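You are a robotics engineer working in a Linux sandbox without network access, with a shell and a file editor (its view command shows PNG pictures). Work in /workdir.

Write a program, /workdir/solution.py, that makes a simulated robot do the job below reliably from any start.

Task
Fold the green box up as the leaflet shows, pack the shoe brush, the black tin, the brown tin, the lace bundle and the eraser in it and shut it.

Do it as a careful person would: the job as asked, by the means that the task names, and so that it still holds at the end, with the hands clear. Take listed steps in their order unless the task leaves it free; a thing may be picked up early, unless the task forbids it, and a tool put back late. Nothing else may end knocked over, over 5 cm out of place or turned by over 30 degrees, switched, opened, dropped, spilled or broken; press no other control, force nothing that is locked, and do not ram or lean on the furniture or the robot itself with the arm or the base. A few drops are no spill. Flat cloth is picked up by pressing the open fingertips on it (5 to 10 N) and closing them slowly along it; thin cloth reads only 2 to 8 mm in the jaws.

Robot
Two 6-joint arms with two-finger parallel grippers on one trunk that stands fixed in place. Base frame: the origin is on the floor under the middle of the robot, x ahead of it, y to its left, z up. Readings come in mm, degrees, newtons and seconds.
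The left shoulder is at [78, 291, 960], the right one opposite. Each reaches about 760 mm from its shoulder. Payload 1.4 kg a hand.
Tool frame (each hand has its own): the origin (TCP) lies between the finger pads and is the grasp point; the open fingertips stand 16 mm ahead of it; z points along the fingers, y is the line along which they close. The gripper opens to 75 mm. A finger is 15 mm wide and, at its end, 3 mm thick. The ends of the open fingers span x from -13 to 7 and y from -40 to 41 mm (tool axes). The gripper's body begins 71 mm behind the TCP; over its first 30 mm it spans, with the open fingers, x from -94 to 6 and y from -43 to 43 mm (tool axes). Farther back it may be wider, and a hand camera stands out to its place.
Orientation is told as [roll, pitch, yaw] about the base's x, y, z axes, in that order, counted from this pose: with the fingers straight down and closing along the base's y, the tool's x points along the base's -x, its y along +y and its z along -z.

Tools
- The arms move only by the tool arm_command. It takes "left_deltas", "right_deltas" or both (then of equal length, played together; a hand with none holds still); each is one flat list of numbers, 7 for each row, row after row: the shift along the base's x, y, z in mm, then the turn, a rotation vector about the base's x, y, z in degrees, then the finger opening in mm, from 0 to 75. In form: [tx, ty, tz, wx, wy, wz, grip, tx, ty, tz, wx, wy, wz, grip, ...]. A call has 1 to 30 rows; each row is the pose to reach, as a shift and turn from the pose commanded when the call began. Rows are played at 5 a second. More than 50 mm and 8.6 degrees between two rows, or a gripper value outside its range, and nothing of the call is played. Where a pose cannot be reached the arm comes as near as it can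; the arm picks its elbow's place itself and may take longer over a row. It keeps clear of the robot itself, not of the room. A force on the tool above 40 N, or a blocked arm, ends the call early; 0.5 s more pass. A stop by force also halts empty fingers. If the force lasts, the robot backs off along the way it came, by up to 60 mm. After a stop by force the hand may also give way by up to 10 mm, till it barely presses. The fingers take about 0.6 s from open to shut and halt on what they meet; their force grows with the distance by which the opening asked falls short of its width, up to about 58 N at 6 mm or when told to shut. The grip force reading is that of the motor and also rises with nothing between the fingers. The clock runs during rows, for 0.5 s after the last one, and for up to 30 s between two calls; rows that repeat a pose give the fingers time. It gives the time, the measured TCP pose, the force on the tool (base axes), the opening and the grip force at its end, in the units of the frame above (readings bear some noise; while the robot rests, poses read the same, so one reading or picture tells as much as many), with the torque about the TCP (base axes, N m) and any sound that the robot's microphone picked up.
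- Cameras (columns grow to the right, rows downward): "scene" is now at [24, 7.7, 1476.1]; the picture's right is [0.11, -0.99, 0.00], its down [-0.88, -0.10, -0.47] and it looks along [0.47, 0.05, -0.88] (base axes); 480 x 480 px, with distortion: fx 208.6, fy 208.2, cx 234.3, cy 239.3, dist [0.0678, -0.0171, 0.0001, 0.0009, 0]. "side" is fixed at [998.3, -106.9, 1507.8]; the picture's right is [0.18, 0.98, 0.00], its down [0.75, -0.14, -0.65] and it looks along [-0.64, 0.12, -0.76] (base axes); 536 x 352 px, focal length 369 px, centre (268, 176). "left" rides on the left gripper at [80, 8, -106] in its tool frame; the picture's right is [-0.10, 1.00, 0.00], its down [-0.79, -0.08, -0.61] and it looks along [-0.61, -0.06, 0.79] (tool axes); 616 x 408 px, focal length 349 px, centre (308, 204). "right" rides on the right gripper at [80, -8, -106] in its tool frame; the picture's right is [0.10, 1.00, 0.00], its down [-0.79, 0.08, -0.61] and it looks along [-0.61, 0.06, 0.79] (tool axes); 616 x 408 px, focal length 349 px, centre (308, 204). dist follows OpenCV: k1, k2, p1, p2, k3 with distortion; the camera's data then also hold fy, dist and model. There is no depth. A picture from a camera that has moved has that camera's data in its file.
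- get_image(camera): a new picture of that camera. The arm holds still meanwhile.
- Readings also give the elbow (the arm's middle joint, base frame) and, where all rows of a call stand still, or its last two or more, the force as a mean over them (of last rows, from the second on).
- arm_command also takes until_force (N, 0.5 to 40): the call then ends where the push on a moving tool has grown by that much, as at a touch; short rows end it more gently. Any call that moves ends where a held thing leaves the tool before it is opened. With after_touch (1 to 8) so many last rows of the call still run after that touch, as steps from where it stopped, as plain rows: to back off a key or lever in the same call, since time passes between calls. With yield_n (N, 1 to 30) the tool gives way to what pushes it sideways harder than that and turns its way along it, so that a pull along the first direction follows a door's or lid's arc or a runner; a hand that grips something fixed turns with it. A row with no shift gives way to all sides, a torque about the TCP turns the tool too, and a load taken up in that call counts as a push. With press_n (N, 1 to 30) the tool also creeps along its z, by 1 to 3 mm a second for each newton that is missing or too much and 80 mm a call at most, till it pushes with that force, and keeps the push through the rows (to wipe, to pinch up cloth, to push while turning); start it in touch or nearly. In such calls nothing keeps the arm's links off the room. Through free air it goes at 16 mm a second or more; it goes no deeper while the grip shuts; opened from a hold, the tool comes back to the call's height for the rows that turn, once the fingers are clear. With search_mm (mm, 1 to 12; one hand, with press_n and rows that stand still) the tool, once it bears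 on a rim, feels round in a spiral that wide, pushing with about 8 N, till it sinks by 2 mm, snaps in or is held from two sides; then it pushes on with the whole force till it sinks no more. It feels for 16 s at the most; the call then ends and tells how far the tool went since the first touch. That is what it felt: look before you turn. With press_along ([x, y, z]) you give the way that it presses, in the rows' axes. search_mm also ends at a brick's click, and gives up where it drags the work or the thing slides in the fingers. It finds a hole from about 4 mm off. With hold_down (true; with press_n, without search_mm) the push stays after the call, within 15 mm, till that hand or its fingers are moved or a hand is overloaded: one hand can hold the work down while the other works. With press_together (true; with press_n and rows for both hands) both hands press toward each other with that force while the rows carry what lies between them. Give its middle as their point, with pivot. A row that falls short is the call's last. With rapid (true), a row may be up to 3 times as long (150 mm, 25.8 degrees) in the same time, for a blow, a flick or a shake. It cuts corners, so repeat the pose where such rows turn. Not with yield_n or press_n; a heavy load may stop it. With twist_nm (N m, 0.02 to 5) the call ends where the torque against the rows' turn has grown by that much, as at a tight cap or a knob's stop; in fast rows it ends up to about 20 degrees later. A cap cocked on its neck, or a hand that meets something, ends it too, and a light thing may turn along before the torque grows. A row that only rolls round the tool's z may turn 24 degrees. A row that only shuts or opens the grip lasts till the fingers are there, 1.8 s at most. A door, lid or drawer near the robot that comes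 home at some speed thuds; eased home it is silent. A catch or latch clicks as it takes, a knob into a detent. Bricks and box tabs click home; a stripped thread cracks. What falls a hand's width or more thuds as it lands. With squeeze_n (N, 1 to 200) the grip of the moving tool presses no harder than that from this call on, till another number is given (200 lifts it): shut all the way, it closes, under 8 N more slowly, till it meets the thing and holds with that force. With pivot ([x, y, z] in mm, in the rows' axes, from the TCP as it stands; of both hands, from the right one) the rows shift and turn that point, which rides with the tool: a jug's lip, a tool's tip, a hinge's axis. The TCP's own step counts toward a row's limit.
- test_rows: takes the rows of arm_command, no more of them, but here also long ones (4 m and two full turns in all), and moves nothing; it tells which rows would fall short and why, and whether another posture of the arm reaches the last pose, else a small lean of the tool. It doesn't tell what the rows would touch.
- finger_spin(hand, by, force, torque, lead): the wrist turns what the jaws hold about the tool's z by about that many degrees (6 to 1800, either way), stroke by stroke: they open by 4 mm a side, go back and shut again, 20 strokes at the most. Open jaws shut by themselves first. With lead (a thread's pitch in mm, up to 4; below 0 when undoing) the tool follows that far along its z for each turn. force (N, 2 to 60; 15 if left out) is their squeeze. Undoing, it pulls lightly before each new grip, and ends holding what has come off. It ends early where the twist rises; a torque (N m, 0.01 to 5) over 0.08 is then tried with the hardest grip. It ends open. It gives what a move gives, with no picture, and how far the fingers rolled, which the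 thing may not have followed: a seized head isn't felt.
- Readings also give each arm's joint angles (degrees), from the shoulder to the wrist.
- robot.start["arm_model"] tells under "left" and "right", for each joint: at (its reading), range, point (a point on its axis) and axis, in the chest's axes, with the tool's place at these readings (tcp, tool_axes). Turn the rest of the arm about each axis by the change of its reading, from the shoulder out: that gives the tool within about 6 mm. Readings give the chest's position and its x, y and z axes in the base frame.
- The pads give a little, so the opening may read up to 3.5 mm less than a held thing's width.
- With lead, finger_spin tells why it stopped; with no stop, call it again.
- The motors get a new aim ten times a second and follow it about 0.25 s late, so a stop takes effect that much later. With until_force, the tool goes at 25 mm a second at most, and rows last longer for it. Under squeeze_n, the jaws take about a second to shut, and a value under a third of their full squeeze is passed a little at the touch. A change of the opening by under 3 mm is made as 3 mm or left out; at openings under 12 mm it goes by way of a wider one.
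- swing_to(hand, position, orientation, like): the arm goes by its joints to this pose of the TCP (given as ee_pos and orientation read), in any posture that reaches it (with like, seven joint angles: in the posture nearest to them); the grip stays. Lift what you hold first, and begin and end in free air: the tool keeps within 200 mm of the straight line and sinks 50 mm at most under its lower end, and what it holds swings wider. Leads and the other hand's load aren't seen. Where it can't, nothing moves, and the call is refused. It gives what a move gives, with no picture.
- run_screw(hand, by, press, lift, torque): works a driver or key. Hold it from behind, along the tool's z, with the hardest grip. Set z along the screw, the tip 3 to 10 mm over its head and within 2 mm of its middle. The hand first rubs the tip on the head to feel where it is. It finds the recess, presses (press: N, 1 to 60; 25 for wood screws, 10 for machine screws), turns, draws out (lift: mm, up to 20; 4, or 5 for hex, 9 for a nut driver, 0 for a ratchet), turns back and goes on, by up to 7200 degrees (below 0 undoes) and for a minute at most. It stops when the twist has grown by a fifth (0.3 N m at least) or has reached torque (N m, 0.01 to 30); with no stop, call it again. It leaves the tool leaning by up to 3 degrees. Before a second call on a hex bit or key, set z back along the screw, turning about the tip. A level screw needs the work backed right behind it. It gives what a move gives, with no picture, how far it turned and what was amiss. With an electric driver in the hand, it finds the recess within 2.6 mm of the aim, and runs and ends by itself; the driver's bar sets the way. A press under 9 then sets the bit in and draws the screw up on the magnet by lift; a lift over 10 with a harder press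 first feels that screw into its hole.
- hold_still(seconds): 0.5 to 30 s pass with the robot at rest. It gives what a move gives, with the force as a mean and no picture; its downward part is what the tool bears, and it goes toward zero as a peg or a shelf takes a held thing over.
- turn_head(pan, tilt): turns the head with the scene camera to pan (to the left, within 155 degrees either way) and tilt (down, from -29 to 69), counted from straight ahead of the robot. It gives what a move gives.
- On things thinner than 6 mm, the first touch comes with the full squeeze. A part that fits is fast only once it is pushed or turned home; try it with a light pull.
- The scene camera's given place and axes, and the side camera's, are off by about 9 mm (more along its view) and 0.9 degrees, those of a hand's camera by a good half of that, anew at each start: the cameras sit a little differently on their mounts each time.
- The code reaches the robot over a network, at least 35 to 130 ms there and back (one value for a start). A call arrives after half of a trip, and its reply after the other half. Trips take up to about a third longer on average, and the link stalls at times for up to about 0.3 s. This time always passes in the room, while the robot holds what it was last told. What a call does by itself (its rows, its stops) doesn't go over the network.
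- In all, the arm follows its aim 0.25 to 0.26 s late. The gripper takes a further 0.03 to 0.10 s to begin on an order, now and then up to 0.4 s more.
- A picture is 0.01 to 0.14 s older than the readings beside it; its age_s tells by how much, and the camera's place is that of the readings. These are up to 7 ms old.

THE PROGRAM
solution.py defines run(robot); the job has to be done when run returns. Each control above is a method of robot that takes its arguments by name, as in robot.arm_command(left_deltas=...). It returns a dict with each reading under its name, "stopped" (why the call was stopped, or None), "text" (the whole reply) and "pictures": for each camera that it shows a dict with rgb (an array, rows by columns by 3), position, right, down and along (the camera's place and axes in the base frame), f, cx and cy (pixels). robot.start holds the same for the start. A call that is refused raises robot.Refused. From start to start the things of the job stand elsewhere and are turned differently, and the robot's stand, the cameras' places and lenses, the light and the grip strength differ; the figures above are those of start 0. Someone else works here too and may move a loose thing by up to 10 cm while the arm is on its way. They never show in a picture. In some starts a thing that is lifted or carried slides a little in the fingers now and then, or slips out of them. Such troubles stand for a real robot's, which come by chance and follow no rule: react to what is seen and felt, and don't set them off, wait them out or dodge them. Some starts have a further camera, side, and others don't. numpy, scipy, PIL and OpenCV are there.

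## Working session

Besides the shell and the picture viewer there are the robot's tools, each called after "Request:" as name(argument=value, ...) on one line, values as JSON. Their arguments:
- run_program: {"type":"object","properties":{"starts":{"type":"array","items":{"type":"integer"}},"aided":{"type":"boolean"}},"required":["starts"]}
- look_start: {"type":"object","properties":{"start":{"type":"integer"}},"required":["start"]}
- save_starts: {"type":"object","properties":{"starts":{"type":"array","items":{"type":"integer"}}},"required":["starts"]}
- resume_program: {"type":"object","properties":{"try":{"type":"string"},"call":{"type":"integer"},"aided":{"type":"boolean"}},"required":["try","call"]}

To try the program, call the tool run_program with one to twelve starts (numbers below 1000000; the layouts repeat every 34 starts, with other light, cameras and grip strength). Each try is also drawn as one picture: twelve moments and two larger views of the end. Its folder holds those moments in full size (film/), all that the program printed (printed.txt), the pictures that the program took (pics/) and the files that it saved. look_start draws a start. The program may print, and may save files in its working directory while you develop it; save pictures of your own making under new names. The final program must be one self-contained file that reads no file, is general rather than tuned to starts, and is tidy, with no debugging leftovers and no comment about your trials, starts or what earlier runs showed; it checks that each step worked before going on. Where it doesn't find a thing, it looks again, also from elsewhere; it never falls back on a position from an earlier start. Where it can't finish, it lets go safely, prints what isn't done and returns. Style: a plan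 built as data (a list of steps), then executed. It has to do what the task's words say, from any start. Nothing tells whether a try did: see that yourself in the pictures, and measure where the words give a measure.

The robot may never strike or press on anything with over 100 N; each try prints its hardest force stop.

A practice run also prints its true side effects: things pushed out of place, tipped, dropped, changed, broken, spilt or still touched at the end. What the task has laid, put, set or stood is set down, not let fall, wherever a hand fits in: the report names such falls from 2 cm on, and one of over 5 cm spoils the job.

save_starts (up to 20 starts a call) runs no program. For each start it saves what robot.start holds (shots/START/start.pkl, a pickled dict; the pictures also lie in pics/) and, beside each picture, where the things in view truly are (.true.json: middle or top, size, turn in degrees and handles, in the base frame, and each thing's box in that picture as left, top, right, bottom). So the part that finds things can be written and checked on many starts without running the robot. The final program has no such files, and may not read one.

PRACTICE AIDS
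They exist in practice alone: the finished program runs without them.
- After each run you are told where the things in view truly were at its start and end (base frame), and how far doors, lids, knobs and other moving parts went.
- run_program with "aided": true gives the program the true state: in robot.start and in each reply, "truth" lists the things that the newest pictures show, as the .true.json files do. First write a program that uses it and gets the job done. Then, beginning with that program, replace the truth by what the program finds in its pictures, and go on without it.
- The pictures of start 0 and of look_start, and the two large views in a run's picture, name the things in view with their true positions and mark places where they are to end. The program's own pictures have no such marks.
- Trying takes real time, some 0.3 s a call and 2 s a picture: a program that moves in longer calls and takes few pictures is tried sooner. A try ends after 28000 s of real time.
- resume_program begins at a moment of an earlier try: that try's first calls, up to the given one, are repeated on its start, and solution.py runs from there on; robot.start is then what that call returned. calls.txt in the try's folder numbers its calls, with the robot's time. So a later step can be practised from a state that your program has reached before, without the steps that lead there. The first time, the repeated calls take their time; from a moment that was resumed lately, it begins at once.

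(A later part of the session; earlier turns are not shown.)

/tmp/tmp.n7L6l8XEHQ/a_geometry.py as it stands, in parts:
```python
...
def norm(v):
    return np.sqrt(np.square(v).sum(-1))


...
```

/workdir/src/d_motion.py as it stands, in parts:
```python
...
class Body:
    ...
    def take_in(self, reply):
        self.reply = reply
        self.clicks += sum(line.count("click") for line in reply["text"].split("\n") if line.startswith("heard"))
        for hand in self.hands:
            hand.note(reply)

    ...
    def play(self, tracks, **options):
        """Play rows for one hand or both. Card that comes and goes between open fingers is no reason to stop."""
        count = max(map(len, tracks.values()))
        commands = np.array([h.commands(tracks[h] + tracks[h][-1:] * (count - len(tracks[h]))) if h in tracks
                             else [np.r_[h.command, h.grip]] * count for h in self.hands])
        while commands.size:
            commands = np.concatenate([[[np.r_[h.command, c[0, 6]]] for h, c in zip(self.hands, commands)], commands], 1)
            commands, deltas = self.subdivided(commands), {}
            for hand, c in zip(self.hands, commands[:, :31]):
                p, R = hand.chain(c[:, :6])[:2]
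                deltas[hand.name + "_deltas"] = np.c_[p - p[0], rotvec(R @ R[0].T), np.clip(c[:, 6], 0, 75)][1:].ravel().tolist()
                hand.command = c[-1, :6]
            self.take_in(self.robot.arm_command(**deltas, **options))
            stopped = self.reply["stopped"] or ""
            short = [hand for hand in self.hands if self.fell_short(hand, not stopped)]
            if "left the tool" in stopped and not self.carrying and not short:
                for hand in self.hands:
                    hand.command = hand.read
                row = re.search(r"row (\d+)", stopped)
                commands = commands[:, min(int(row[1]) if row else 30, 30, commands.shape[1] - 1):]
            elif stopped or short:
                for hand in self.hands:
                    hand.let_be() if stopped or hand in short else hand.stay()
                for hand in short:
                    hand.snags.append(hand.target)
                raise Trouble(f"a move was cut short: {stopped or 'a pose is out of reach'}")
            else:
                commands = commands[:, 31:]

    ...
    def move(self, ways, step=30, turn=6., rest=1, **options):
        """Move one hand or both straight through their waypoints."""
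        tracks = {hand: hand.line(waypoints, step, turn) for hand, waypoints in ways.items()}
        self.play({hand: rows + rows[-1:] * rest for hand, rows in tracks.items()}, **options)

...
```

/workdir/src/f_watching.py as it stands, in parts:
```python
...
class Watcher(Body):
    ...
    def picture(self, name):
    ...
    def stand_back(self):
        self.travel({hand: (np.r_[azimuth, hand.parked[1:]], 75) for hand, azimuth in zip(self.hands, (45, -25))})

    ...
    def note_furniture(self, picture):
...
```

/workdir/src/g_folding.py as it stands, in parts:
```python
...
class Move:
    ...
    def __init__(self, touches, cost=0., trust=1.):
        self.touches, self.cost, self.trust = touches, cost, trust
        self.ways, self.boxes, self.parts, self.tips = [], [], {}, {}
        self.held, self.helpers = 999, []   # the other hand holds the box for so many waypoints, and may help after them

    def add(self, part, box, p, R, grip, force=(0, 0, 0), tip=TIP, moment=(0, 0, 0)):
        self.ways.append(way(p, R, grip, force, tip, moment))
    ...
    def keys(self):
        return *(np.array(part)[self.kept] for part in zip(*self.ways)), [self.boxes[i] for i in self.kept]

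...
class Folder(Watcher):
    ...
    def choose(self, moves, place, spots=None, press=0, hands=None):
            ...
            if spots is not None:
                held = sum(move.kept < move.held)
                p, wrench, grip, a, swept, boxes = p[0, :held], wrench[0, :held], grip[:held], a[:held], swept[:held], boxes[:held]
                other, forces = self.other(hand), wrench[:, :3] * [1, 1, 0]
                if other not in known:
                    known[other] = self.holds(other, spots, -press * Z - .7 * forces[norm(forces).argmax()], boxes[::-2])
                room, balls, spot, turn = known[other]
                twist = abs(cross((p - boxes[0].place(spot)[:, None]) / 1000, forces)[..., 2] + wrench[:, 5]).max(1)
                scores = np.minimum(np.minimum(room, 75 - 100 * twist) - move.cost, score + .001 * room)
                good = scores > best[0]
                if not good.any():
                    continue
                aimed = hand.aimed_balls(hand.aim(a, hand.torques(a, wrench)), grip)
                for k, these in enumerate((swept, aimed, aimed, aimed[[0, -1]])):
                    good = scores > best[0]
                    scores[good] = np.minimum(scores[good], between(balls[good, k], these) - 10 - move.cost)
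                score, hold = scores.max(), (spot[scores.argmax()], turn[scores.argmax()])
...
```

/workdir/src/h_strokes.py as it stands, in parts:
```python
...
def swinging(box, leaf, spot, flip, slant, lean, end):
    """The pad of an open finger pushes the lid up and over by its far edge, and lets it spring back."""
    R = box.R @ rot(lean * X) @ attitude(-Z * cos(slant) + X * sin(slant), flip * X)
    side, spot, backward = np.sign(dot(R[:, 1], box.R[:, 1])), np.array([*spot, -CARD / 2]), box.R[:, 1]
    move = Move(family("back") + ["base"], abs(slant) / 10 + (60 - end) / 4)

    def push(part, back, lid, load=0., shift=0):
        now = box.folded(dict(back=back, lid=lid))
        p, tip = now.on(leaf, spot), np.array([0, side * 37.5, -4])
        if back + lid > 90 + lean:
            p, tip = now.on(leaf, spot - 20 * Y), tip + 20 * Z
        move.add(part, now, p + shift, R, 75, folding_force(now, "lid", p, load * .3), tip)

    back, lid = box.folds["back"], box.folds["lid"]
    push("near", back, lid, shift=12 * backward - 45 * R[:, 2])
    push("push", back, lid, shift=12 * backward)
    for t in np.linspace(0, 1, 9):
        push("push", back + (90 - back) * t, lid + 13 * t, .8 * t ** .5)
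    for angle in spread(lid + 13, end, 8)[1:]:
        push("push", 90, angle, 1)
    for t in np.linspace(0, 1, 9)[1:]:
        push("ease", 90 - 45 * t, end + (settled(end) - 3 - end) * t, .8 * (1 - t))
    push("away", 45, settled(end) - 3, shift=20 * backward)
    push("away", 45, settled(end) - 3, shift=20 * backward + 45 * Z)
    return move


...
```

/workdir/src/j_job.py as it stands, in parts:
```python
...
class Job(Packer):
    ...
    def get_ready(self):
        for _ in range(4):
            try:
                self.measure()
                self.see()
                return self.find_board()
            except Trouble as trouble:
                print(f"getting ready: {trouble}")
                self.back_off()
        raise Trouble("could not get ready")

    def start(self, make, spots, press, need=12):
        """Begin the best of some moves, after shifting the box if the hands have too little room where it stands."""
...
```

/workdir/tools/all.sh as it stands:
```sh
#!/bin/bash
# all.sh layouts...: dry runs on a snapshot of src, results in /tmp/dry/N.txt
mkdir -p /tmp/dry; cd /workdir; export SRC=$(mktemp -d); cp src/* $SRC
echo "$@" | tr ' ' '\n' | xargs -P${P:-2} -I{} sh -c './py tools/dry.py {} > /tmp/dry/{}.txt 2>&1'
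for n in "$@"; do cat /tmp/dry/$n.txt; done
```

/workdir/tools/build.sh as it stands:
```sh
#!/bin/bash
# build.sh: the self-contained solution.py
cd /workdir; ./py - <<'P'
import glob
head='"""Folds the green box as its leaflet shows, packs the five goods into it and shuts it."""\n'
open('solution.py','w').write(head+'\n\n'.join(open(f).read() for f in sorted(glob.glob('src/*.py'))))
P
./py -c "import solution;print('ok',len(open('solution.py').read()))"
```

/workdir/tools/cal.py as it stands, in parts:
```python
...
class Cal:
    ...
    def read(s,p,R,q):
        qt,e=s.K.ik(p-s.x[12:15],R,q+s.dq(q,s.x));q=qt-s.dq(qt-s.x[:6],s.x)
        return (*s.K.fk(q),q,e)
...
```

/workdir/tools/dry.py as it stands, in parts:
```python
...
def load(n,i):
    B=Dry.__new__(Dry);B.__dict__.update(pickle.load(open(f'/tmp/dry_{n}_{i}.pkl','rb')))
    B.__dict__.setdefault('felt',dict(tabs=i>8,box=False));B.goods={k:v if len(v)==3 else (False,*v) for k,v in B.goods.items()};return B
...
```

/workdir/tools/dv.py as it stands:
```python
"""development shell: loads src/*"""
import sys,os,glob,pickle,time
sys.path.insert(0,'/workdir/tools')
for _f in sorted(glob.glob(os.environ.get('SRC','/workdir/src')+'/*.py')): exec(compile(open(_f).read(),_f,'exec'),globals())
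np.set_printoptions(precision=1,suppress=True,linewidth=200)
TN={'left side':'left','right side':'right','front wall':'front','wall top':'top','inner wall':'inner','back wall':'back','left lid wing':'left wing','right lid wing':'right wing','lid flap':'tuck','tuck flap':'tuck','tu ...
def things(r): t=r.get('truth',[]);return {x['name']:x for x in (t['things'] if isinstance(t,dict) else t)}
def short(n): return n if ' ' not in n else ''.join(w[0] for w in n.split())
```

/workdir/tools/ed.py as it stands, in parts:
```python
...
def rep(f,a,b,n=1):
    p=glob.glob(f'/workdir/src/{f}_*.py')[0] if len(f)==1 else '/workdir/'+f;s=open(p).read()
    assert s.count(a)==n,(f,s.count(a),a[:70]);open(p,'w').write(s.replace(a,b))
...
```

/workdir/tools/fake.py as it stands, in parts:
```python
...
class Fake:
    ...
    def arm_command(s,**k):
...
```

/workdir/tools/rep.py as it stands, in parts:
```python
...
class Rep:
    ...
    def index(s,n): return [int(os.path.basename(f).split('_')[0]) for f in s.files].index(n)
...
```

```bash
cd /workdir && cat tools/shell.py tools/devsol.txt; cat tools/rep.py tools/st.py tools/ed.py
```

```text
"""development shell for the simulator: logs estimates against the truth, saves states for resuming"""
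from dv import *
import dv,traceback,builtins
LOG=None;T0=time.time();CAP=4500
def log(*a):
    print(*a,file=LOG,flush=True) if LOG else print(*a)
dv.__dict__['print']=log
class Rec:
    def __init__(s,r): s.r=r;s.start=r.start;s.Refused=r.Refused;s.log=[];s.T={};s.fresh={};s.n=0;s.rows=0;s.t=r.start.get('time_s',0);s.take(r.start)
    def take(s,x):
        t=things(x);s.T.update(t);s.fresh.update(t);s.t=x.get('time_s',s.t)
    def __getattr__(s,k):
        f=getattr(s.r,k)
        def call(**a):
            if time.time()-T0>CAP: raise TimeoutError
            x=f(**a);s.n+=1;s.take(x);s.rows+=len(a.get('left_deltas',()))//7
            if k=='get_image':
                B=s.B;s.log.append(dict(camera=a['camera'],call=s.n,T=dict(s.T),hands=copy.deepcopy(B.hands),box=B.box and (B.box.where,B.box.folds),goods=dict(B.goods),head=B.head))
            elif x.get('stopped') and 'left the tool' not in x['stopped'] or 'heard' in x['text']:
                log('   !',s.n,[l[:110] for l in x['text'].split('\n') if l.startswith(('heard','stopped'))])
            return x
        return call
def truebox(T):
    g=T['green box'];return Box(*g['centre'][:2],g['yaw'],{TN.get(n[10:],n[10:]):x['now'] for n,x in T.items() if n.startswith('green box ') and 'now' in x})
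class Dev(Job):
    peek=False
    def report(s,tag,show=()):
        R=s.robot
        if 'green box' not in R.T: return log(f'  #{R.n} {tag}',s.box.where.round(),*[f'{short(n)}={s.box.folds[n]:.0f}' for n in show])
        t=truebox(R.T);e=s.box.where-t.where;e[2]=wrap(e[2]);seen={TN.get(n[10:],n[10:]) for n in R.fresh};R.fresh={}
        bad=[n for n in PANELS if n in seen and(n in show or abs(s.box.folds[n]-t.folds[n])>(13 if n in('top','inner') else 7.5))];tilt=R.T['green box'].get('tilt',0)
        if bad or tilt>2 or tag<'see 0.7' or norm(e-getattr(s,'e0',99))>5: s.e0=e;log(f'  #{R.n} {tag}',t.where.round(),'e',e.round(),*[f'{short(n)}={t.folds[n]:.0f}{s.box.folds[n]-t.folds[n]:+.0f}' for n in bad],f'TILT {tilt}' if tilt and tilt>2 else '')
    def see(s,loose=(),*a):
        r=super().see(loose,*a);s.report(f'see {r[0]:.2f} p{len(s.robot.log)}'+''.join(f' ~{r[1][n]:.1f}' for n in loose[:2]),loose if len(loose)<5 else ());return r
    def choose(s,*a): s.last=r=super().choose(*a);return r
    def begin(s,h,m,hold,*a):
        if h: log(f'  go {h.name[0]}{s.last[0]:.0f}',re.sub(r"np.\w+\((.*?)\)|'",r'\1',m.name)[:90],hold and (hold[0][:2],int(hold[1])))
        s.move_now=m;return super().begin(h,m,hold,*a)
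    def shift(s,p): log('  shift',(p-s.box.where).round());super().shift(p)
    def work(s,h,w,*a,**k):
        super().work(h,w,*a,**k)
        if s.peek and 'green box' in s.robot.T:
            s.picture('scene');t=truebox(s.robot.T);pv=getattr(s,'prev',t);s.prev=t;q=lambda v:(v@t.R).round(1)
            log(f'    #{s.robot.n} {h.name[0]} lag',q(h.lag()),f'g{h.opening:.1f}',*([t.where.round()] if abs(t.where-pv.where).max()>1.5 else []),*[f'{short(n)}={t.folds[n]:.0f}' for n in PANELS if abs(t.folds[n]-pv.folds[n])>1.5])
    def tip(s,h,tip=TIP):
        """the true place of a point of the tool in the box's axes, from the hand's camera; and the estimate"""
        P=s.picture(h.name);t=truebox(s.robot.T);b=s.box;turn=t.R@b.R.T
        P.eye,P.axes=t.origin+turn@(P.eye-b.origin),turn@P.axes;P.doubt=np.repeat([5,1.],3)
        share=fit(t,[P],freedom(.01,.01),(20,16,12,8,5,5,3,3))[1]
        R=P.axes@(rot(h.errors[12:15])@h.mount[1]).T;p=P.eye-R@(h.mount[0]+h.errors[9:12])
        return (p+R@tip-t.origin)@t.R,(h.at(tip)-b.origin)@b.R,share,t
    def play(s,tracks,**k):
        was=copy.deepcopy(s.hands)
        try: super().play(tracks,**k)
        except Trouble:
            pickle.dump((was,{h.name:t for h,t in tracks.items()},s.reply['text'],s.hands),open(f'stop_{s.robot.n}.pkl','wb'));raise
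        finally:
            if s.box: builtins.print(f'#{s.robot.n}',*[f'{h.name[0]} lag {(h.lag()@s.box.R).round(1)} F {(h.wrench[:3]@s.box.R).round(1)} dev {(h.command-h.read).round(1)} g{h.opening:.1f}/{s.reply[h.name+"_grip_force"]:.0f} |' for h in tracks],file=DETAIL,flush=True)
    def spot(s,P,name,*a):
        r=super().spot(P,name,*a);t=s.robot.T.get(name)
        if r and t:
            p,y=s.lying()[name];e=p[:2]-t['centre'][:2];ey=wrap(2*(y-t['yaw']-90*(name=='eraser')))/2*('tin' not in name)
            if norm(e)>8 or abs(ey)>4 or s.peek: log('   spot',name[:5],f'p{len(s.robot.log)-1}',e.round(),round(ey))
        elif not r: log('   miss',name[:5],f'p{len(s.robot.log)-1}')
        return r
    def fetch(s,*a):
        r=super().fetch(*a);log(f'  #{s.robot.n} fetch',r[0].name,r[1],'lean',[round(float(np.degrees(np.arccos(-x[1][2,2])))) for x in r[2:]]);return r
    def put(s,n):
        super().put(n);T=s.robot.T;t=truebox(T);log('  put at',((T[n]['centre']-t.origin)@t.R).round(),round(wrap(T[n]['yaw']-t.yaw)),'slot',s.arrangement[n])
    def save(s,i):
        pickle.dump({k:v for k,v in s.__dict__.items() if k not in('robot','last','move_now')}|dict(_n=s.robot.n,_T=s.robot.T),open(f'state_{i}.pkl','wb'))
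def main(robot,state=None,first=0,last=99,peek=(),hook=None):
    global LOG,DETAIL
    LOG=open('log.txt','w');DETAIL=open('detail.txt','w');r=Rec(robot);t0=time.time();i=-1;end='finished'
    if state:
        B=Dev.__new__(Dev);d=pickle.load(open(state,'rb'));r.n=d.pop('_n');r.T=d.pop('_T');B.__dict__.update(d);B.robot=r
    else: B=Dev(r)
    r.B=B
    try:
        if not state: B.get_ready();B.report('ready')
        if hook: hook(B)
        for i,st in enumerate(PLAN):
            if first<=i<=last:
                B.save(i);log(f'{i} {st.words} #{r.n} t={r.t:.0f} real={time.time()-t0:.0f} cpu={time.process_time():.0f} rows={r.rows}');B.peek=i in peek;carry_out(B,st)
        B.save(min(len(PLAN),last+1))
    except (Trouble,robot.Refused) as e: end=f'stopped at {i}: {e}';log(end);B.back_off()
    except Exception: end=f'crash at {i}';log(traceback.format_exc()[-900:])
    try:
        if last>=len(PLAN): B.stand_back()
    except (Trouble,TimeoutError) as e: log(e)
    pickle.dump(dict(log=r.log,start=robot.start),open('rec.pkl','wb'));builtins.print(end,f't={r.t:.0f} real={time.time()-t0:.0f}')
import sys;sys.path.insert(0,'/workdir/tools')
from shell import *
def run(robot): main(robot,peek=(20,))
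"""offline replay of recorded pictures"""
from shell import *
from mont import mont
from PIL import Image
import json
class Rep:
    def __init__(s,run,base=None,state=None):
        s.dir=glob.glob(f'/workdir/runs/{run}')[0];s.r=pickle.load(open(s.dir+'/rec.pkl','rb'));s.start=(pickle.load(open(f'/workdir/runs/{base}/rec.pkl','rb')) if base else s.r)['start'];s.log=s.r['log'];s.B=Job(s)
        st=sorted(glob.glob(s.dir+'/state_*.pkl'))
        if st:
            d=pickle.load(open(st[0],'rb'))
            for k in ('table','room','board','woods','furniture','head_place'): setattr(s.B,k,d[k])
        s.files=[f for f in sorted(glob.glob(s.dir+'/pics/*.png'),key=lambda f:int(os.path.basename(f).split('_')[0])) if not os.path.basename(f).startswith('000')][-len(s.log):]
    def index(s,n): return [int(os.path.basename(f).split('_')[0]) for f in s.files].index(n)
    def get_image(s,camera):
        f=s.files[s.i];d=json.load(open(f[:-3]+'json'));d['rgb']=np.array(Image.open(f).convert('RGB'));s.i+=1;return dict(pictures={camera:d})
    def goto(s,i):
        s.i=i;B=s.B;e=s.log[i];B.hands=B.left,B.right=copy.deepcopy(e['hands']);B.head=e['head'];B.box=e['box'] and Box(*e['box'][0],e['box'][1]);B.goods=dict(e['goods']);return B
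    def pic(s,i): return s.goto(i).picture(s.log[i]['camera'])
    def box(s,i): return truebox(s.log[i]['T'])
def draw(P,box,reach=4,wire=False):
    im=np.uint8(255*(P.rgb/255)**.8*(.6+.4*P.clear[...,None])).copy();_,_,px,nn=P.visible(box);off=P.edges(box,reach)[0]
    if wire:
        for n,p in PANELS.items():
            c=box.on(n,np.concatenate([np.linspace(a,b,12) for a,b in zip(p[3],np.roll(p[3],-1,0))]));c=c[(c-P.eye)@P.axes[:,2]>30]
            for q in P.pixels(c): cv2.circle(im,tuple(np.int32(np.clip(q,-999,1999))),1,(255,255,255),-1)
    for p,o in zip(px,off): cv2.circle(im,tuple(np.int32(p*8+.5)),9,(255,0,0) if abs(o)<2 else (255,255,0) if abs(o)<99 else (0,200,255),-1,shift=3)
    return Image.fromarray(im)
"""a saved state of a simulator run as a dry job"""
from why import *
def state(run,i):
    B=Dry(int(run.split('start')[1])%34);d=pickle.load(open(f'/workdir/runs/{run}/state_{i}.pkl','rb'));d.pop('_n');B.T=d.pop('_T');errs=[h.errors for h in d['hands']]
    for k in ('box','table','room','board','furniture','goods','arrangement'):
        if k in d: setattr(B,k,d[k])
    if MAST[0][0]!=B.room[1][0][0]: B.room=B.room[:1]+[MAST]+B.room[1:];B.furnish()
    return B
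"""exact replacements in src files"""
import glob
def rep(f,a,b,n=1):
    p=glob.glob(f'/workdir/src/{f}_*.py')[0] if len(f)==1 else '/workdir/'+f;s=open(p).read()
    assert s.count(a)==n,(f,s.count(a),a[:70]);open(p,'w').write(s.replace(a,b))
def cut(f,a,b,new=''):
    """replace from the start of a up to (not including) b"""
    p=glob.glob(f'/workdir/src/{f}_*.py')[0] if len(f)==1 else '/workdir/'+f;s=open(p).read()
    assert s.count(a)==1,(f,s.count(a),a[:70]);i=s.index(a);j=s.index(b,i+1) if b else len(s);open(p,'w').write(s[:i]+new+s[j:]);return s[i:j]
```

```bash
cd /workdir && cat > tools/t.py <<'E'
from ed import *
rep('g','''        self.held, self.helpers = 999, []   # the other hand holds the box for so many waypoints, and may help after them
''','''        self.held, self.helpers = 999, []   # the other hand holds the box for so many waypoints, and may help after them
        self.skewing = 100                  # how much a moment that would turn the box about that hold counts against it
''')
rep('g','75 - 100 * twist','75 - move.skewing * twist')
rep('h','''abs(slant) / 10 + (60 - end) / 4)
''','''abs(slant) / 10 + (60 - end) / 4)
    move.skewing = 250
''')
rep('d','''            self.take_in(self.robot.arm_command(**deltas, **options))
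            stopped = self.reply["stopped"] or ""
''','''            try:
                self.take_in(self.robot.arm_command(**deltas, **options))
                stopped = self.reply["stopped"] or ""
            except self.robot.Refused as refusal:
                stopped = f"refused: {refusal}"
''')
rep('k','''        except Trouble as trouble:
            print(f"{step.words}: {trouble}")''','''        except (Trouble, ValueError) as trouble:   # a search among no candidates ends in the latter
            print(f"{step.words}: {trouble}")''')
rep('j','''            except Trouble as trouble:
                print(f"getting ready''','''            except (Trouble, ValueError) as trouble:
                print(f"getting ready''')
E
./py tools/t.py && cat > tools/tail.txt <<'E'


# ---------------------------------------------------------------- development log
import builtins, pickle, time, traceback
T0, CAP, LOG = time.time(), 6000, []
def log(*a): builtins.print(*a, file=LOG[0], flush=True)
def print(*a): log(*a); builtins.print(str(a[0])[:110])
def short(n): return ''.join(w[0] for w in n.split()) if ' ' in n else n
class Plain(pickle.Pickler):
    def reducer_override(s, o):
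        if isinstance(o, (Hand, Box)): return dict, ([('_class', type(o).__name__)] + [(k, v) for k, v in o.__dict__.items() if k != 'frames'],)
        return NotImplemented
def dump(x, name):
    try:
        with open(name, 'wb') as f: Plain(f).dump(x)
    except Exception as e: log('no dump', repr(e)[:80])
class Rec:
    def __init__(s, r): s.r = r; s.start = r.start; s.Refused = r.Refused; s.log = []; s.n = 0; s.rows = 0; s.t = 0
    def __getattr__(s, k):
        f = getattr(s.r, k)
        def call(**a):
            if time.time() - T0 > CAP: raise TimeoutError
            x = f(**a); s.n += 1; s.t = x.get('time_s', s.t); s.rows += len(a.get('left_deltas', ())) // 7
            if k == 'get_image':
                B = s.B; s.log.append(dict(camera=a['camera'], call=s.n, hands=copy.deepcopy(B.hands), box=B.box and (B.box.where, B.box.folds), goods=dict(B.goods), head=B.head))
            elif x.get('stopped') and 'left the tool' not in x['stopped'] or 'heard' in x['text']:
                log('   !', s.n, [l[:110] for l in x['text'].split('\n') if l.startswith(('heard', 'stopped'))])
            return x
        return call
class Dev(Job):
    def __init__(s, r): super().__init__(r); r.B = s
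    def see(s, sought=(), *a):
        b = s.box; r = super().see(sought, *a); n = s.box
        ch = [k for k in PANELS if k in sought[:4] or abs(n.folds[k] - b.folds[k]) > 7]
        if ch or r[0] < .7 or norm(n.where - b.where) > 5: log(f'  #{s.robot.n} see {r[0]:.2f} p{len(s.robot.log)}', n.where.round(), 'd', (n.where - b.where).round(), *[f'{short(k)}={n.folds[k]:.0f}~{r[1][k]:.0f}' for k in ch])
        return r
    def choose(s, *a): s.last = r = super().choose(*a); return r
    def begin(s, h, m, hold, *a):
        if h: log(f'  go {h.name[0]}{s.last[0]:.0f}', re.sub(r"np.\w+\((.*?)\)|'", r'\1', m.name)[:90], hold and (hold[0][:2], int(hold[1])))
        return super().begin(h, m, hold, *a)
    def shift(s, p): log('  shift', (p - s.box.where).round()); super().shift(p)
    def play(s, tracks, **k):
        was = copy.deepcopy(s.hands)
        try: super().play(tracks, **k)
        except Trouble:
            dump((was, {h.name: t for h, t in tracks.items()}, s.reply['text'], s.hands), f'stop_{s.robot.n}.pkl'); raise
        finally:
            if s.box: builtins.print(f'#{s.robot.n}', *[f'{h.name[0]} lag {(h.lag()@s.box.R).round(1)} F {(h.wrench[:3]@s.box.R).round(1)} dev {(h.command-h.read).round(1)} g{h.opening:.1f}/{s.reply[h.name+"_grip_force"]:.0f} |' for h in tracks], file=LOG[1], flush=True)
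    def spot(s, P, name, *a):
        r = super().spot(P, name, *a)
        log('   spot' if r else '   miss', name[:5], f'p{len(s.robot.log)-1}', *([s.goods[name][0], s.goods[name][1].round(), round(s.goods[name][2])] if r else []))
        return r
    def fetch(s, *a):
        r = super().fetch(*a); log(f'  #{s.robot.n} fetch', r[0].name, r[1], 'slot', s.arrangement[a[0]]); return r
    def save(s, i):
        dump({k: v for k, v in s.__dict__.items() if k not in ('robot', 'last', 'hold', 'tried')} | dict(_n=s.robot.n, _tried=dict(s.tried)), f'state_{i}.pkl')
Job, _carry_out, _run = Dev, carry_out, run
def carry_out(job, step):
    r, i = job.robot, PLAN.index(step)
    job.save(i); log(f'{i} {step.words} #{r.n} t={r.t:.0f} real={time.time()-T0:.0f} cpu={time.process_time():.0f} rows={r.rows}'); _carry_out(job, step)
def run(robot):
    LOG[:] = open('log.txt', 'w'), open('detail.txt', 'w'); r = Rec(robot)
    try: _run(r)
    except TimeoutError: print('out of time')
    except Exception: log(traceback.format_exc()[-1200:]); print('crash')
    r.B.save(21); dump(dict(log=r.log, start=robot.start), 'rec.pkl'); builtins.print(f't={r.t:.0f} real={time.time()-T0:.0f}')
E
(P=2 timeout 400 tools/all.sh 33 27 5 6)
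```

```text
33) 0: l30 | 1: l29 | 2: >22,-23,2 l30 l30 | 3: r19 | 4: l19 l19 | 5: r29 | 6: l19 | 7: >5,0,-24 r30 r25 | 8: >0,23,33 l30 r20 | 9: >145,-49,-10 r30 r27 | 10: >-131,-93,-42 l30 l28 | 11: l19 | 12: >40,21,20 r30 l20 >19,19,18 r30 l18 | 13: >70,35,22 r30 l20 l18 | 14: >-7,36,20 l28 r25 | 15: r26/28 | 16: l28/35 | 17: r31/42 | 18: >-62,-28,23 l30 r24/7 | 19: r16/7 | 20: >7,26,20 l30 l23 | cpu 137 rows 4108 MB 308
27) 0: l30 | 1: l15 | 2: l30 | 3: >-73,-77,15 l30 r25 | 4: l19 | 5: r18 r19 | 6: >91,102,-31 l30 l30 | 7: >-29,-30,-23 l30 r24 | 8: r17 | 9: >8,-131,-31 l30 l29 | 10: l25 | 11: l18 | 12: >29,19,44 r30 l20 l18 | 13: >63,42,17 l30 l19 l18 | 14: >-21,7,18 l28 r11 | 15: l28/29 | 16: l31/28 | 17: l23/49 | 18: l17/21 | 19: l16/35 | 20: >7,31,-59 l30 l24 | cpu 96 rows 4030 MB 257
5) 0: >-39,-21,-6 l30 | 1: l22 | 2: >52,27,11 l30 l30 | 3: r16 | 4: >-68,-46,-24 l30 r25 | 5: >46,40,20 l30 r28 | 6: l12 | 7: >-11,17,-6 l30 r19 | 8: r13 | 9: >122,-64,15 l30 l17 | 10: >-57,36,-5 r30 l13 (37)| 11: l16 | 12: >14,56,-102 r30 l26 r20 >12,-7,-37 l30 r18 | 13: >-23,0,-30 l30 r20 >12,-8,-9 l30 r18 | 14: >41,67,45 l27 r26 | 15: r14/14 | 16: r16/49 | 17: r33/28 | 18: r21/10 | 19: r15/29 | 20: >41,-39,-84 l22 l20 | cpu 186 rows 4259 MB 310
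6) 0: l28 | 1: l21 | 2: >23,-18,10 l30 l30 | 3: >-21,-39,17 l30 r21 | 4: l19 l19 | 5: r16 r18 | 6: >84,58,-11 l30 l24 | 7: >-138,-83,-37 l30 r17 (26)| 8: >86,65,24 l30 r23 | 9: >183,-9,31 l16 l22 l26 | 10: l12 | 11: l12 | 12: l10 | 13: >-89,-30,43 l30 r20 r18 | 14: l12 | 15: l31/22 | 16: l32/28 | 17: l31/42 | 18: l24/7 | 19: l18/16 | 20: >-22,41,-79 l30 l23 | cpu 133 rows 4019 MB 311
```

```bash
cd /workdir && cat src/c_box.py | sed -n 1,200p | grep -n "class Box" -A30; head -20 src/a_geometry.py; cat tools/dv.py; cat py
```

```text
54:class Box:
55-    """Where the box stands and how far each crease is folded."""
56-
57-    def __init__(self, x, y, yaw, folds=()):
58-        self.x, self.y, self.yaw = self.where = np.array([x, y, yaw], float)
59-        self.folds = {**dict.fromkeys(PANELS, 0.), **dict(folds)}
60-        self.R, self.origin = rot(yaw * Z), np.array([x, y, TABLE])
61-        self.frames = {None: (self.R, self.origin + CARD / 2 * Z)}
62-        for name, (parent, out, distance, _) in PANELS.items():
63-            R, t = self.frames[parent]
64-            turned = R @ rot(AXES[name] * self.folds[name])
65-            self.frames[name] = turned, t + (R - turned) @ out * distance
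66-
67-    def folded(self, folds):
68-        return Box(self.x, self.y, self.yaw, {**self.folds, **folds})
69-
70-    def place(self, point):
71-        """A point given in u, v and the height over the table."""
72-        return self.origin + apply(self.R, point)
73-
74-    def on(self, name, point):
75-        """Where a point of the flat blank is now; its third value counts inward from the card's middle."""
76-        R, t = self.frames[name]
77-        return t + apply(R, point)
78-
79-    def crease(self, name):
80-        """A point on a panel's crease and the axis about which it folds."""
81-        return self.on(name, PANELS[name][1] * PANELS[name][2]), self.frames[name][0] @ AXES[name]
82-
83-    def changed(self, change):
84-        """The box with its x, y, yaw and then each of its folds changed by so much."""
import collections
import contextlib
import copy
import functools
import itertools
import re

import cv2
import numpy as np
from scipy.interpolate import interp1d
from scipy.ndimage import map_coordinates
from scipy.optimize import least_squares
from scipy.spatial import ConvexHull, cKDTree
from scipy.spatial.distance import cdist
from scipy.spatial.transform import Rotation

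# Lengths are in mm, angles in degrees, forces in N and moments in N m.
X, Y, Z = np.eye(3)
TABLE = 740.0

"""development shell: loads src/*"""
import sys,os,glob,pickle,time
sys.path.insert(0,'/workdir/tools')
for _f in sorted(glob.glob(os.environ.get('SRC','/workdir/src')+'/*.py')): exec(compile(open(_f).read(),_f,'exec'),globals())
np.set_printoptions(precision=1,suppress=True,linewidth=200)
TN={'left side':'left','right side':'right','front wall':'front','wall top':'top','inner wall':'inner','back wall':'back','left lid wing':'left wing','right lid wing':'right wing','lid flap':'tuck','tuck flap':'tuck','tuck':'tuck'}
def things(r): t=r.get('truth',[]);return {x['name']:x for x in (t['things'] if isinstance(t,dict) else t)}
def short(n): return n if ' ' not in n else ''.join(w[0] for w in n.split())
#!/bin/bash
export OMP_NUM_THREADS=1 OPENBLAS_NUM_THREADS=1 PYTHONPATH=$PYTHONPATH:/workdir/tools PYTHONDONTWRITEBYTECODE=1
exec python3 "$@"
```

```bash
cd /workdir && tools/build.sh && cp solution.py /tmp/clean_B.py && cat tools/tail.txt >> solution.py && cat > tools/t2.py <<'E'
import sys,os,importlib.util,time,pickle
from fake import Fake
os.makedirs('/tmp/f',exist_ok=True);os.chdir('/tmp/f')
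g={'__name__':'sol'};exec(open('/workdir/solution.py').read(),g)
g['CAP']=50
r=Fake(3)
J=g['Job']
def ready(s):
    T={x['name']:x for x in r.start['truth']};b=T['green box'];s.box=g['Box'](*b['centre'][:2],b['yaw']);s.note_furniture(s.picture('scene'));s.stand_back()
J.get_ready=ready
g['ATTEMPTS']=1
g['run'](r)
print(open('log.txt').read()[-900:]);print(os.listdir('.'));print(pickle.load(open('state_0.pkl','rb')).keys())
E
timeout 200 ./py tools/t2.py
```

```text
ok 151436
Stopped: could not raise the right side. Not done: raise the right side; bend the left side off the table; rai
t=-1 real=19
 -0. -0.] right=-2~5
  #24 see 0.87 p10 [347. 197.  82.] d [ 1. -3. -0.] right=-1~1
1 raise the right side #24 t=-1 real=7 cpu=7 rows=129
  go l29 [lifting, right, right, (154.4, -35), 1, 0, 0] (array([-40., -60.]), 342)
  #44 see 0.88 p16 [345. 200.  82.] d [-2.  0. -1.] right=56~10 rbe=-5~6
  #49 see 0.88 p19 [347. 197.  82.] d [ 2. -3. -0.] right=-1~4 rfe=-6~13 rbe=-2~7
Stopped: could not raise the right side. Not done: raise the right side; bend the left side off the table; raise the left side; fold the right front ear in; fold the left front ear in; fold the right back ear in; raise the front wall; roll the front wall over its ears and lock it; fold the left back ear in; raise the back wall; raise the lid; fold the right wing in; fold the left wing in; fold the tuck in; pack the shoe brush; pack the black tin; pack the brown tin; pack the lace bundle; pack the eraser; shut the lid.

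['p013.pkl', 'p010.pkl', 'log.txt', 'p011.pkl', 'p020.pkl', 'p017.pkl', 'p007.pkl', 'p019.pkl', 'p002.pkl', 'p003.pkl', 'rec.pkl', 'p006.pkl', 'p008.pkl', 'p014.pkl', 'p024.pkl', 'p023.pkl', 'detail.txt', 'state_1.pkl', 'p015.pkl', 'state_21.pkl', 'p004.pkl', 'state_0.pkl', 'p009.pkl', 'p016.pkl', 'p012.pkl', 'p001.pkl', 'p005.pkl', 'p022.pkl', 'p021.pkl', 'p018.pkl', 'p025.pkl']
dict_keys(['reply', 'hands', 'left', 'right', 'furniture', 'box', 'carrying', 'clicks', 'head', 'random', 'goods', 'board', 'woods', 'felt', 'table', 'head_place', 'room', '_n', '_tried'])
```

Request:
run_program(starts=[37,43,45,49,52,55,56,57,59,61,62,65])

```text
start 37: the program ran to its end; ended at 1789 s after 869 calls; force stops 0; side effects: none; picture: runs/085_start37/film.png
truly, at the start (base frame, mm): green box middle [342.0, 208.0, 741.0], turned 81.0 degrees; shoe brush middle [614.0, -18.0, 760.0], turned -44.0 degrees; green box inside top [340.0, 208.0, 743.0], turned 81.0 degrees; black tin middle [647.0, 82.0, 759.0], turned -44.0 degrees; brown tin middle [712.0, 19.0, 759.0], turned -44.0 degrees; lace bundle middle [515.0, -62.0, 758.0], turned -44.0 degrees; eraser middle [586.0, -130.0, 759.0], turned -44.0 degrees; green box front wall middle [459.0, 189.0, 741.0], turned to -0.0 degrees (shut 90.0, open 0.0); green box left side middle [322.0, 81.0, 741.0], turned to 0.0 degrees (shut 90.0, open 0.0); green box back wall middle [225.0, 226.0, 741.0], turned to -0.0 degrees (shut 90.0, open 0.0); green box right side middle [362.0, 334.0, 741.0], turned to 0.0 degrees (shut 90.0, open 0.0); green box wall top middle [488.0, 185.0, 741.0], turned to -0.0 degrees (shut 90.0, open 0.0); green box left front ear middle [438.0, 63.0, 741.0], turned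 to -0.0 degrees (shut 90.0, open 0.0); green box left back ear middle [206.0, 99.0, 741.0], turned to 0.0 degrees (shut 90.0, open 0.0); green box inner wall middle [517.0, 180.0, 741.0], turned to -0.0 degrees (shut 90.0, open 0.0); green box right front ear middle [478.0, 316.0, 741.0], turned to -0.0 degrees (shut 90.0, open 0.0)
truly, at the end (base frame, mm): green box middle [349.0, 74.0, 741.0], turned -140.0 degrees; shoe brush middle [340.0, 114.0, 754.0], turned 40.0 degrees; green box inside top [350.0, 73.0, 743.0], turned -140.0 degrees; black tin middle [404.0, 81.0, 753.0], turned 1.0 degrees; brown tin middle [361.0, 38.0, 753.0], turned 45.0 degrees; lace bundle middle [321.0, -3.0, 752.0], turned -53.0 degrees; eraser middle [273.0, 64.0, 753.0], turned 39.0 degrees; yellow left-foot shoe last middle [501.0, -628.0, 1074.0], turned 141.0 degrees; yellow duster middle [335.0, 701.0, 756.0], its own corners [[373.0, 807.0, 741.0], [434.0, 709.0, 741.0], [413.0, 637.0, 771.0], [253.0, 625.0, 741.0]], 36% lying open; box leaflet middle [565.0, 453.0, 873.0], turned -50.0 degrees; green box left front ear middle [348.0, 188.0, 768.0], turned to 89.6 degrees (shut 90.0, open 0.0); yellow right-foot shoe last middle [592.0, -536.0, 1074.0], turned 144.0 degrees; green box wall top middle [292.0, 142.0, 795.0], turned to 90.1 degrees (shut 90.0, open 0.0); green box front wall middle [290.0, 144.0, 768.0], turned to 89.5 degrees (shut 90.0, open 0.0); green box inner wall middle [295.0, 139.0, 768.0], turned to 89.1 degrees (shut 90.0, open 0.0); green box lid flap middle [297.0, 136.0, 768.0], turned to 85.9 degrees (shut 90.0, open 0.0)
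truly, parts that move: green box front wall turns from 90 (shut) to 0 (open) degrees: -0 at the start, -0 to 91.2 on the way, 89.5 at the end; green box left side turns from 90 (shut) to 0 (open) degrees: 0 at the start, 0 to 148.6 on the way, 89.2 at the end; green box back wall turns from 90 (shut) to 0 (open) degrees: -0 at the start, -1.4 to 87.7 on the way, 87.7 at the end; green box right side turns from 90 (shut) to 0 (open) degrees: 0 at the start, 0 to 147.3 on the way, 90.8 at the end; green box wall top turns from 90 (shut) to 0 (open) degrees: -0 at the start, -0.1 to 93.3 on the way, 90.1 at the end; green box left front ear turns from 90 (shut) to 0 (open) degrees: -0 at the start, -35.3 to 141 on the way, 89.6 at the end; green box left back ear turns from 90 (shut) to 0 (open) degrees: 0 at the start, -35.3 to 140.6 on the way, 89.5 at the end; green box inner wall turns from 90 (shut) to 0 (open) degrees: -0 at the start, -0 to 110 on the way, 89.1 at the end
pack the eraser: the hands find no room to pack the eraser
t=1789 real=3389

start 43: the program ran to its end; ended at 1772 s after 846 calls; force stops 0; side effects: none; picture: runs/085_start43/film.png
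truly, at the start (base frame, mm): green box middle [286.0, 204.0, 741.0], turned 24.0 degrees; shoe brush middle [560.0, -6.0, 760.0], turned -45.0 degrees; green box inside top [285.0, 206.0, 743.0], turned 24.0 degrees; black tin middle [594.0, 93.0, 759.0], turned -45.0 degrees; brown tin middle [658.0, 30.0, 759.0], turned -45.0 degrees; lace bundle middle [461.0, -49.0, 758.0], turned -45.0 degrees; eraser middle [531.0, -118.0, 759.0], turned -45.0 degrees; green box right side middle [403.0, 256.0, 741.0], turned to 0.0 degrees (shut 90.0, open 0.0); green box right back ear middle [355.0, 364.0, 741.0], turned to 0.0 degrees (shut 90.0, open 0.0); green box back wall middle [238.0, 313.0, 741.0], turned to -0.0 degrees (shut 90.0, open 0.0); green box right front ear middle [450.0, 149.0, 741.0], turned to -0.0 degrees (shut 90.0, open 0.0); green box inner wall middle [358.0, 42.0, 741.0], turned to -0.0 degrees (shut 90.0, open 0.0); green box front wall middle [334.0, 96.0, 741.0], turned to -0.0 degrees (shut 90.0, open 0.0); green box wall top middle [346.0, 69.0, 741.0], turned to -0.0 degrees (shut 90.0, open 0.0); green box left front ear middle [216.0, 45.0, 741.0], turned to -0.0 degrees (shut 90.0, open 0.0); green box left side middle [169.0, 153.0, 741.0], turned to 0.0 degrees (shut 90.0, open 0.0)
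truly, at the end (base frame, mm): green box middle [395.0, 185.0, 741.0], turned 3.0 degrees; shoe brush middle [418.0, 147.0, 754.0], turned 3.0 degrees; green box inside top [395.0, 187.0, 743.0], turned 3.0 degrees; black tin middle [442.0, 221.0, 753.0], turned -29.0 degrees; brown tin middle [382.0, 204.0, 753.0], turned 19.0 degrees; lace bundle middle [323.0, 219.0, 752.0], turned 93.0 degrees; eraser middle [334.0, 147.0, 753.0], turned -89.0 degrees; green box left back ear middle [319.0, 270.0, 768.0], turned to 89.5 degrees (shut 90.0, open 0.0); yellow duster middle [299.0, 666.0, 756.0], its own corners [[337.0, 771.0, 741.0], [398.0, 673.0, 741.0], [378.0, 602.0, 771.0], [217.0, 590.0, 741.0]], 36% lying open; green box back wall middle [391.0, 278.0, 768.0], turned to 87.7 degrees (shut 90.0, open 0.0); yellow left-foot shoe last middle [465.0, -663.0, 1074.0], turned 141.0 degrees; yellow right-foot shoe last middle [557.0, -572.0, 1074.0], turned 144.0 degrees; green box left lid wing middle [299.0, 185.0, 771.0], turned to 91.6 degrees (shut 90.0, open 0.0); green box left side middle [293.0, 181.0, 768.0], turned to 89.6 degrees (shut 90.0, open 0.0); green box right back ear middle [463.0, 277.0, 768.0], turned to 89.5 degrees (shut 90.0, open 0.0); green box lid middle [395.0, 192.0, 792.0], turned to 93.7 degrees (shut 90.0, open 0.0)
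truly, parts that move: green box right side turns from 90 (shut) to 0 (open) degrees: 0 at the start, 0 to 155.2 on the way, 89.7 at the end; green box right back ear turns from 90 (shut) to 0 (open) degrees: 0 at the start, -59.9 to 144.8 on the way, 89.5 at the end; green box back wall turns from 90 (shut) to 0 (open) degrees: -0 at the start, -1 to 87.7 on the way, 87.7 at the end; green box right front ear turns from 90 (shut) to 0 (open) degrees: -0 at the start, -57.1 to 146 on the way, 89.6 at the end; green box inner wall turns from 90 (shut) to 0 (open) degrees: -0 at the start, -0 to 109.2 on the way, 90.5 at the end; green box front wall turns from 90 (shut) to 0 (open) degrees: -0 at the start, -3.1 to 90.5 on the way, 89.5 at the end; green box wall top turns from 90 (shut) to 0 (open) degrees: -0 at the start, -0 to 98.4 on the way, 88.7 at the end; green box left front ear turns from 90 (shut) to 0 (open) degrees: -0 at the start, -30.2 to 147 on the way, 89.6 at the end
raise the right side: a move was cut short: a pose is out of reach
fold the right wing in: a move was cut short: a pose is out of reach
fold the right wing in: a move was cut short: a pose is out of reach
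t=1772 real=3415

start 45: the program ran to its end; ended at 1657 s after 792 calls; force stops 0; side effects: none; picture: runs/085_start45/film.png
truly, at the start (base frame, mm): green box middle [309.0, 212.0, 741.0], turned 77.0 degrees; shoe brush middle [602.0, -10.0, 760.0], turned -57.0 degrees; green box inside top [307.0, 212.0, 743.0], turned 77.0 degrees; black tin middle [658.0, 79.0, 759.0], turned -57.0 degrees; brown tin middle [706.0, 3.0, 759.0], turned -57.0 degrees; lace bundle middle [496.0, -30.0, 758.0], turned -57.0 degrees; eraser middle [549.0, -113.0, 759.0], turned -57.0 degrees; green box left side middle [279.0, 87.0, 741.0], turned to 0.0 degrees (shut 90.0, open 0.0); green box front wall middle [424.0, 185.0, 741.0], turned to -0.0 degrees (shut 90.0, open 0.0); green box left front ear middle [394.0, 60.0, 741.0], turned to -0.0 degrees (shut 90.0, open 0.0); green box back wall middle [194.0, 239.0, 741.0], turned to -0.0 degrees (shut 90.0, open 0.0); green box left back ear middle [165.0, 114.0, 741.0], turned to 0.0 degrees (shut 90.0, open 0.0); green box wall top middle [453.0, 178.0, 741.0], turned to -0.0 degrees (shut 90.0, open 0.0); yellow left-foot shoe last middle [501.0, -628.0, 1074.0], turned 141.0 degrees; green box inner wall middle [482.0, 171.0, 741.0], turned to -0.0 degrees (shut 90.0, open 0.0); green box right side middle [338.0, 336.0, 741.0], turned to -0.0 degrees (shut 90.0, open 0.0)
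truly, at the end (base frame, mm): green box middle [441.0, 189.0, 741.0], turned 4.0 degrees; shoe brush middle [413.0, 152.0, 754.0], turned 3.0 degrees; green box inside top [441.0, 191.0, 743.0], turned 4.0 degrees; black tin middle [382.0, 220.0, 753.0], turned -49.0 degrees; brown tin middle [454.0, 227.0, 753.0], turned -52.0 degrees; lace bundle middle [508.0, 236.0, 752.0], turned -87.0 degrees; eraser middle [501.0, 156.0, 753.0], turned 3.0 degrees; green box left back ear middle [363.0, 273.0, 768.0], turned to 89.5 degrees (shut 90.0, open 0.0); green box back wall middle [435.0, 282.0, 768.0], turned to 87.6 degrees (shut 90.0, open 0.0); yellow duster middle [335.0, 701.0, 756.0], its own corners [[373.0, 807.0, 741.0], [434.0, 709.0, 741.0], [413.0, 637.0, 771.0], [253.0, 625.0, 741.0]], 36% lying open; green box left lid wing middle [345.0, 187.0, 775.0], turned to 93.9 degrees (shut 90.0, open 0.0); yellow right-foot shoe last middle [592.0, -536.0, 1074.0], turned 144.0 degrees; green box left side middle [339.0, 183.0, 768.0], turned to 89.6 degrees (shut 90.0, open 0.0); green box lid middle [440.0, 196.0, 796.0], turned to 91.7 degrees (shut 90.0, open 0.0); green box right back ear middle [508.0, 282.0, 768.0], turned to 89.5 degrees (shut 90.0, open 0.0); red flannel middle [151.0, 795.0, 758.0], its own corners [[74.0, 793.0, 741.0], [172.0, 738.0, 741.0], [278.0, 817.0, 741.0], [111.0, 913.0, 741.0]], 35% lying open
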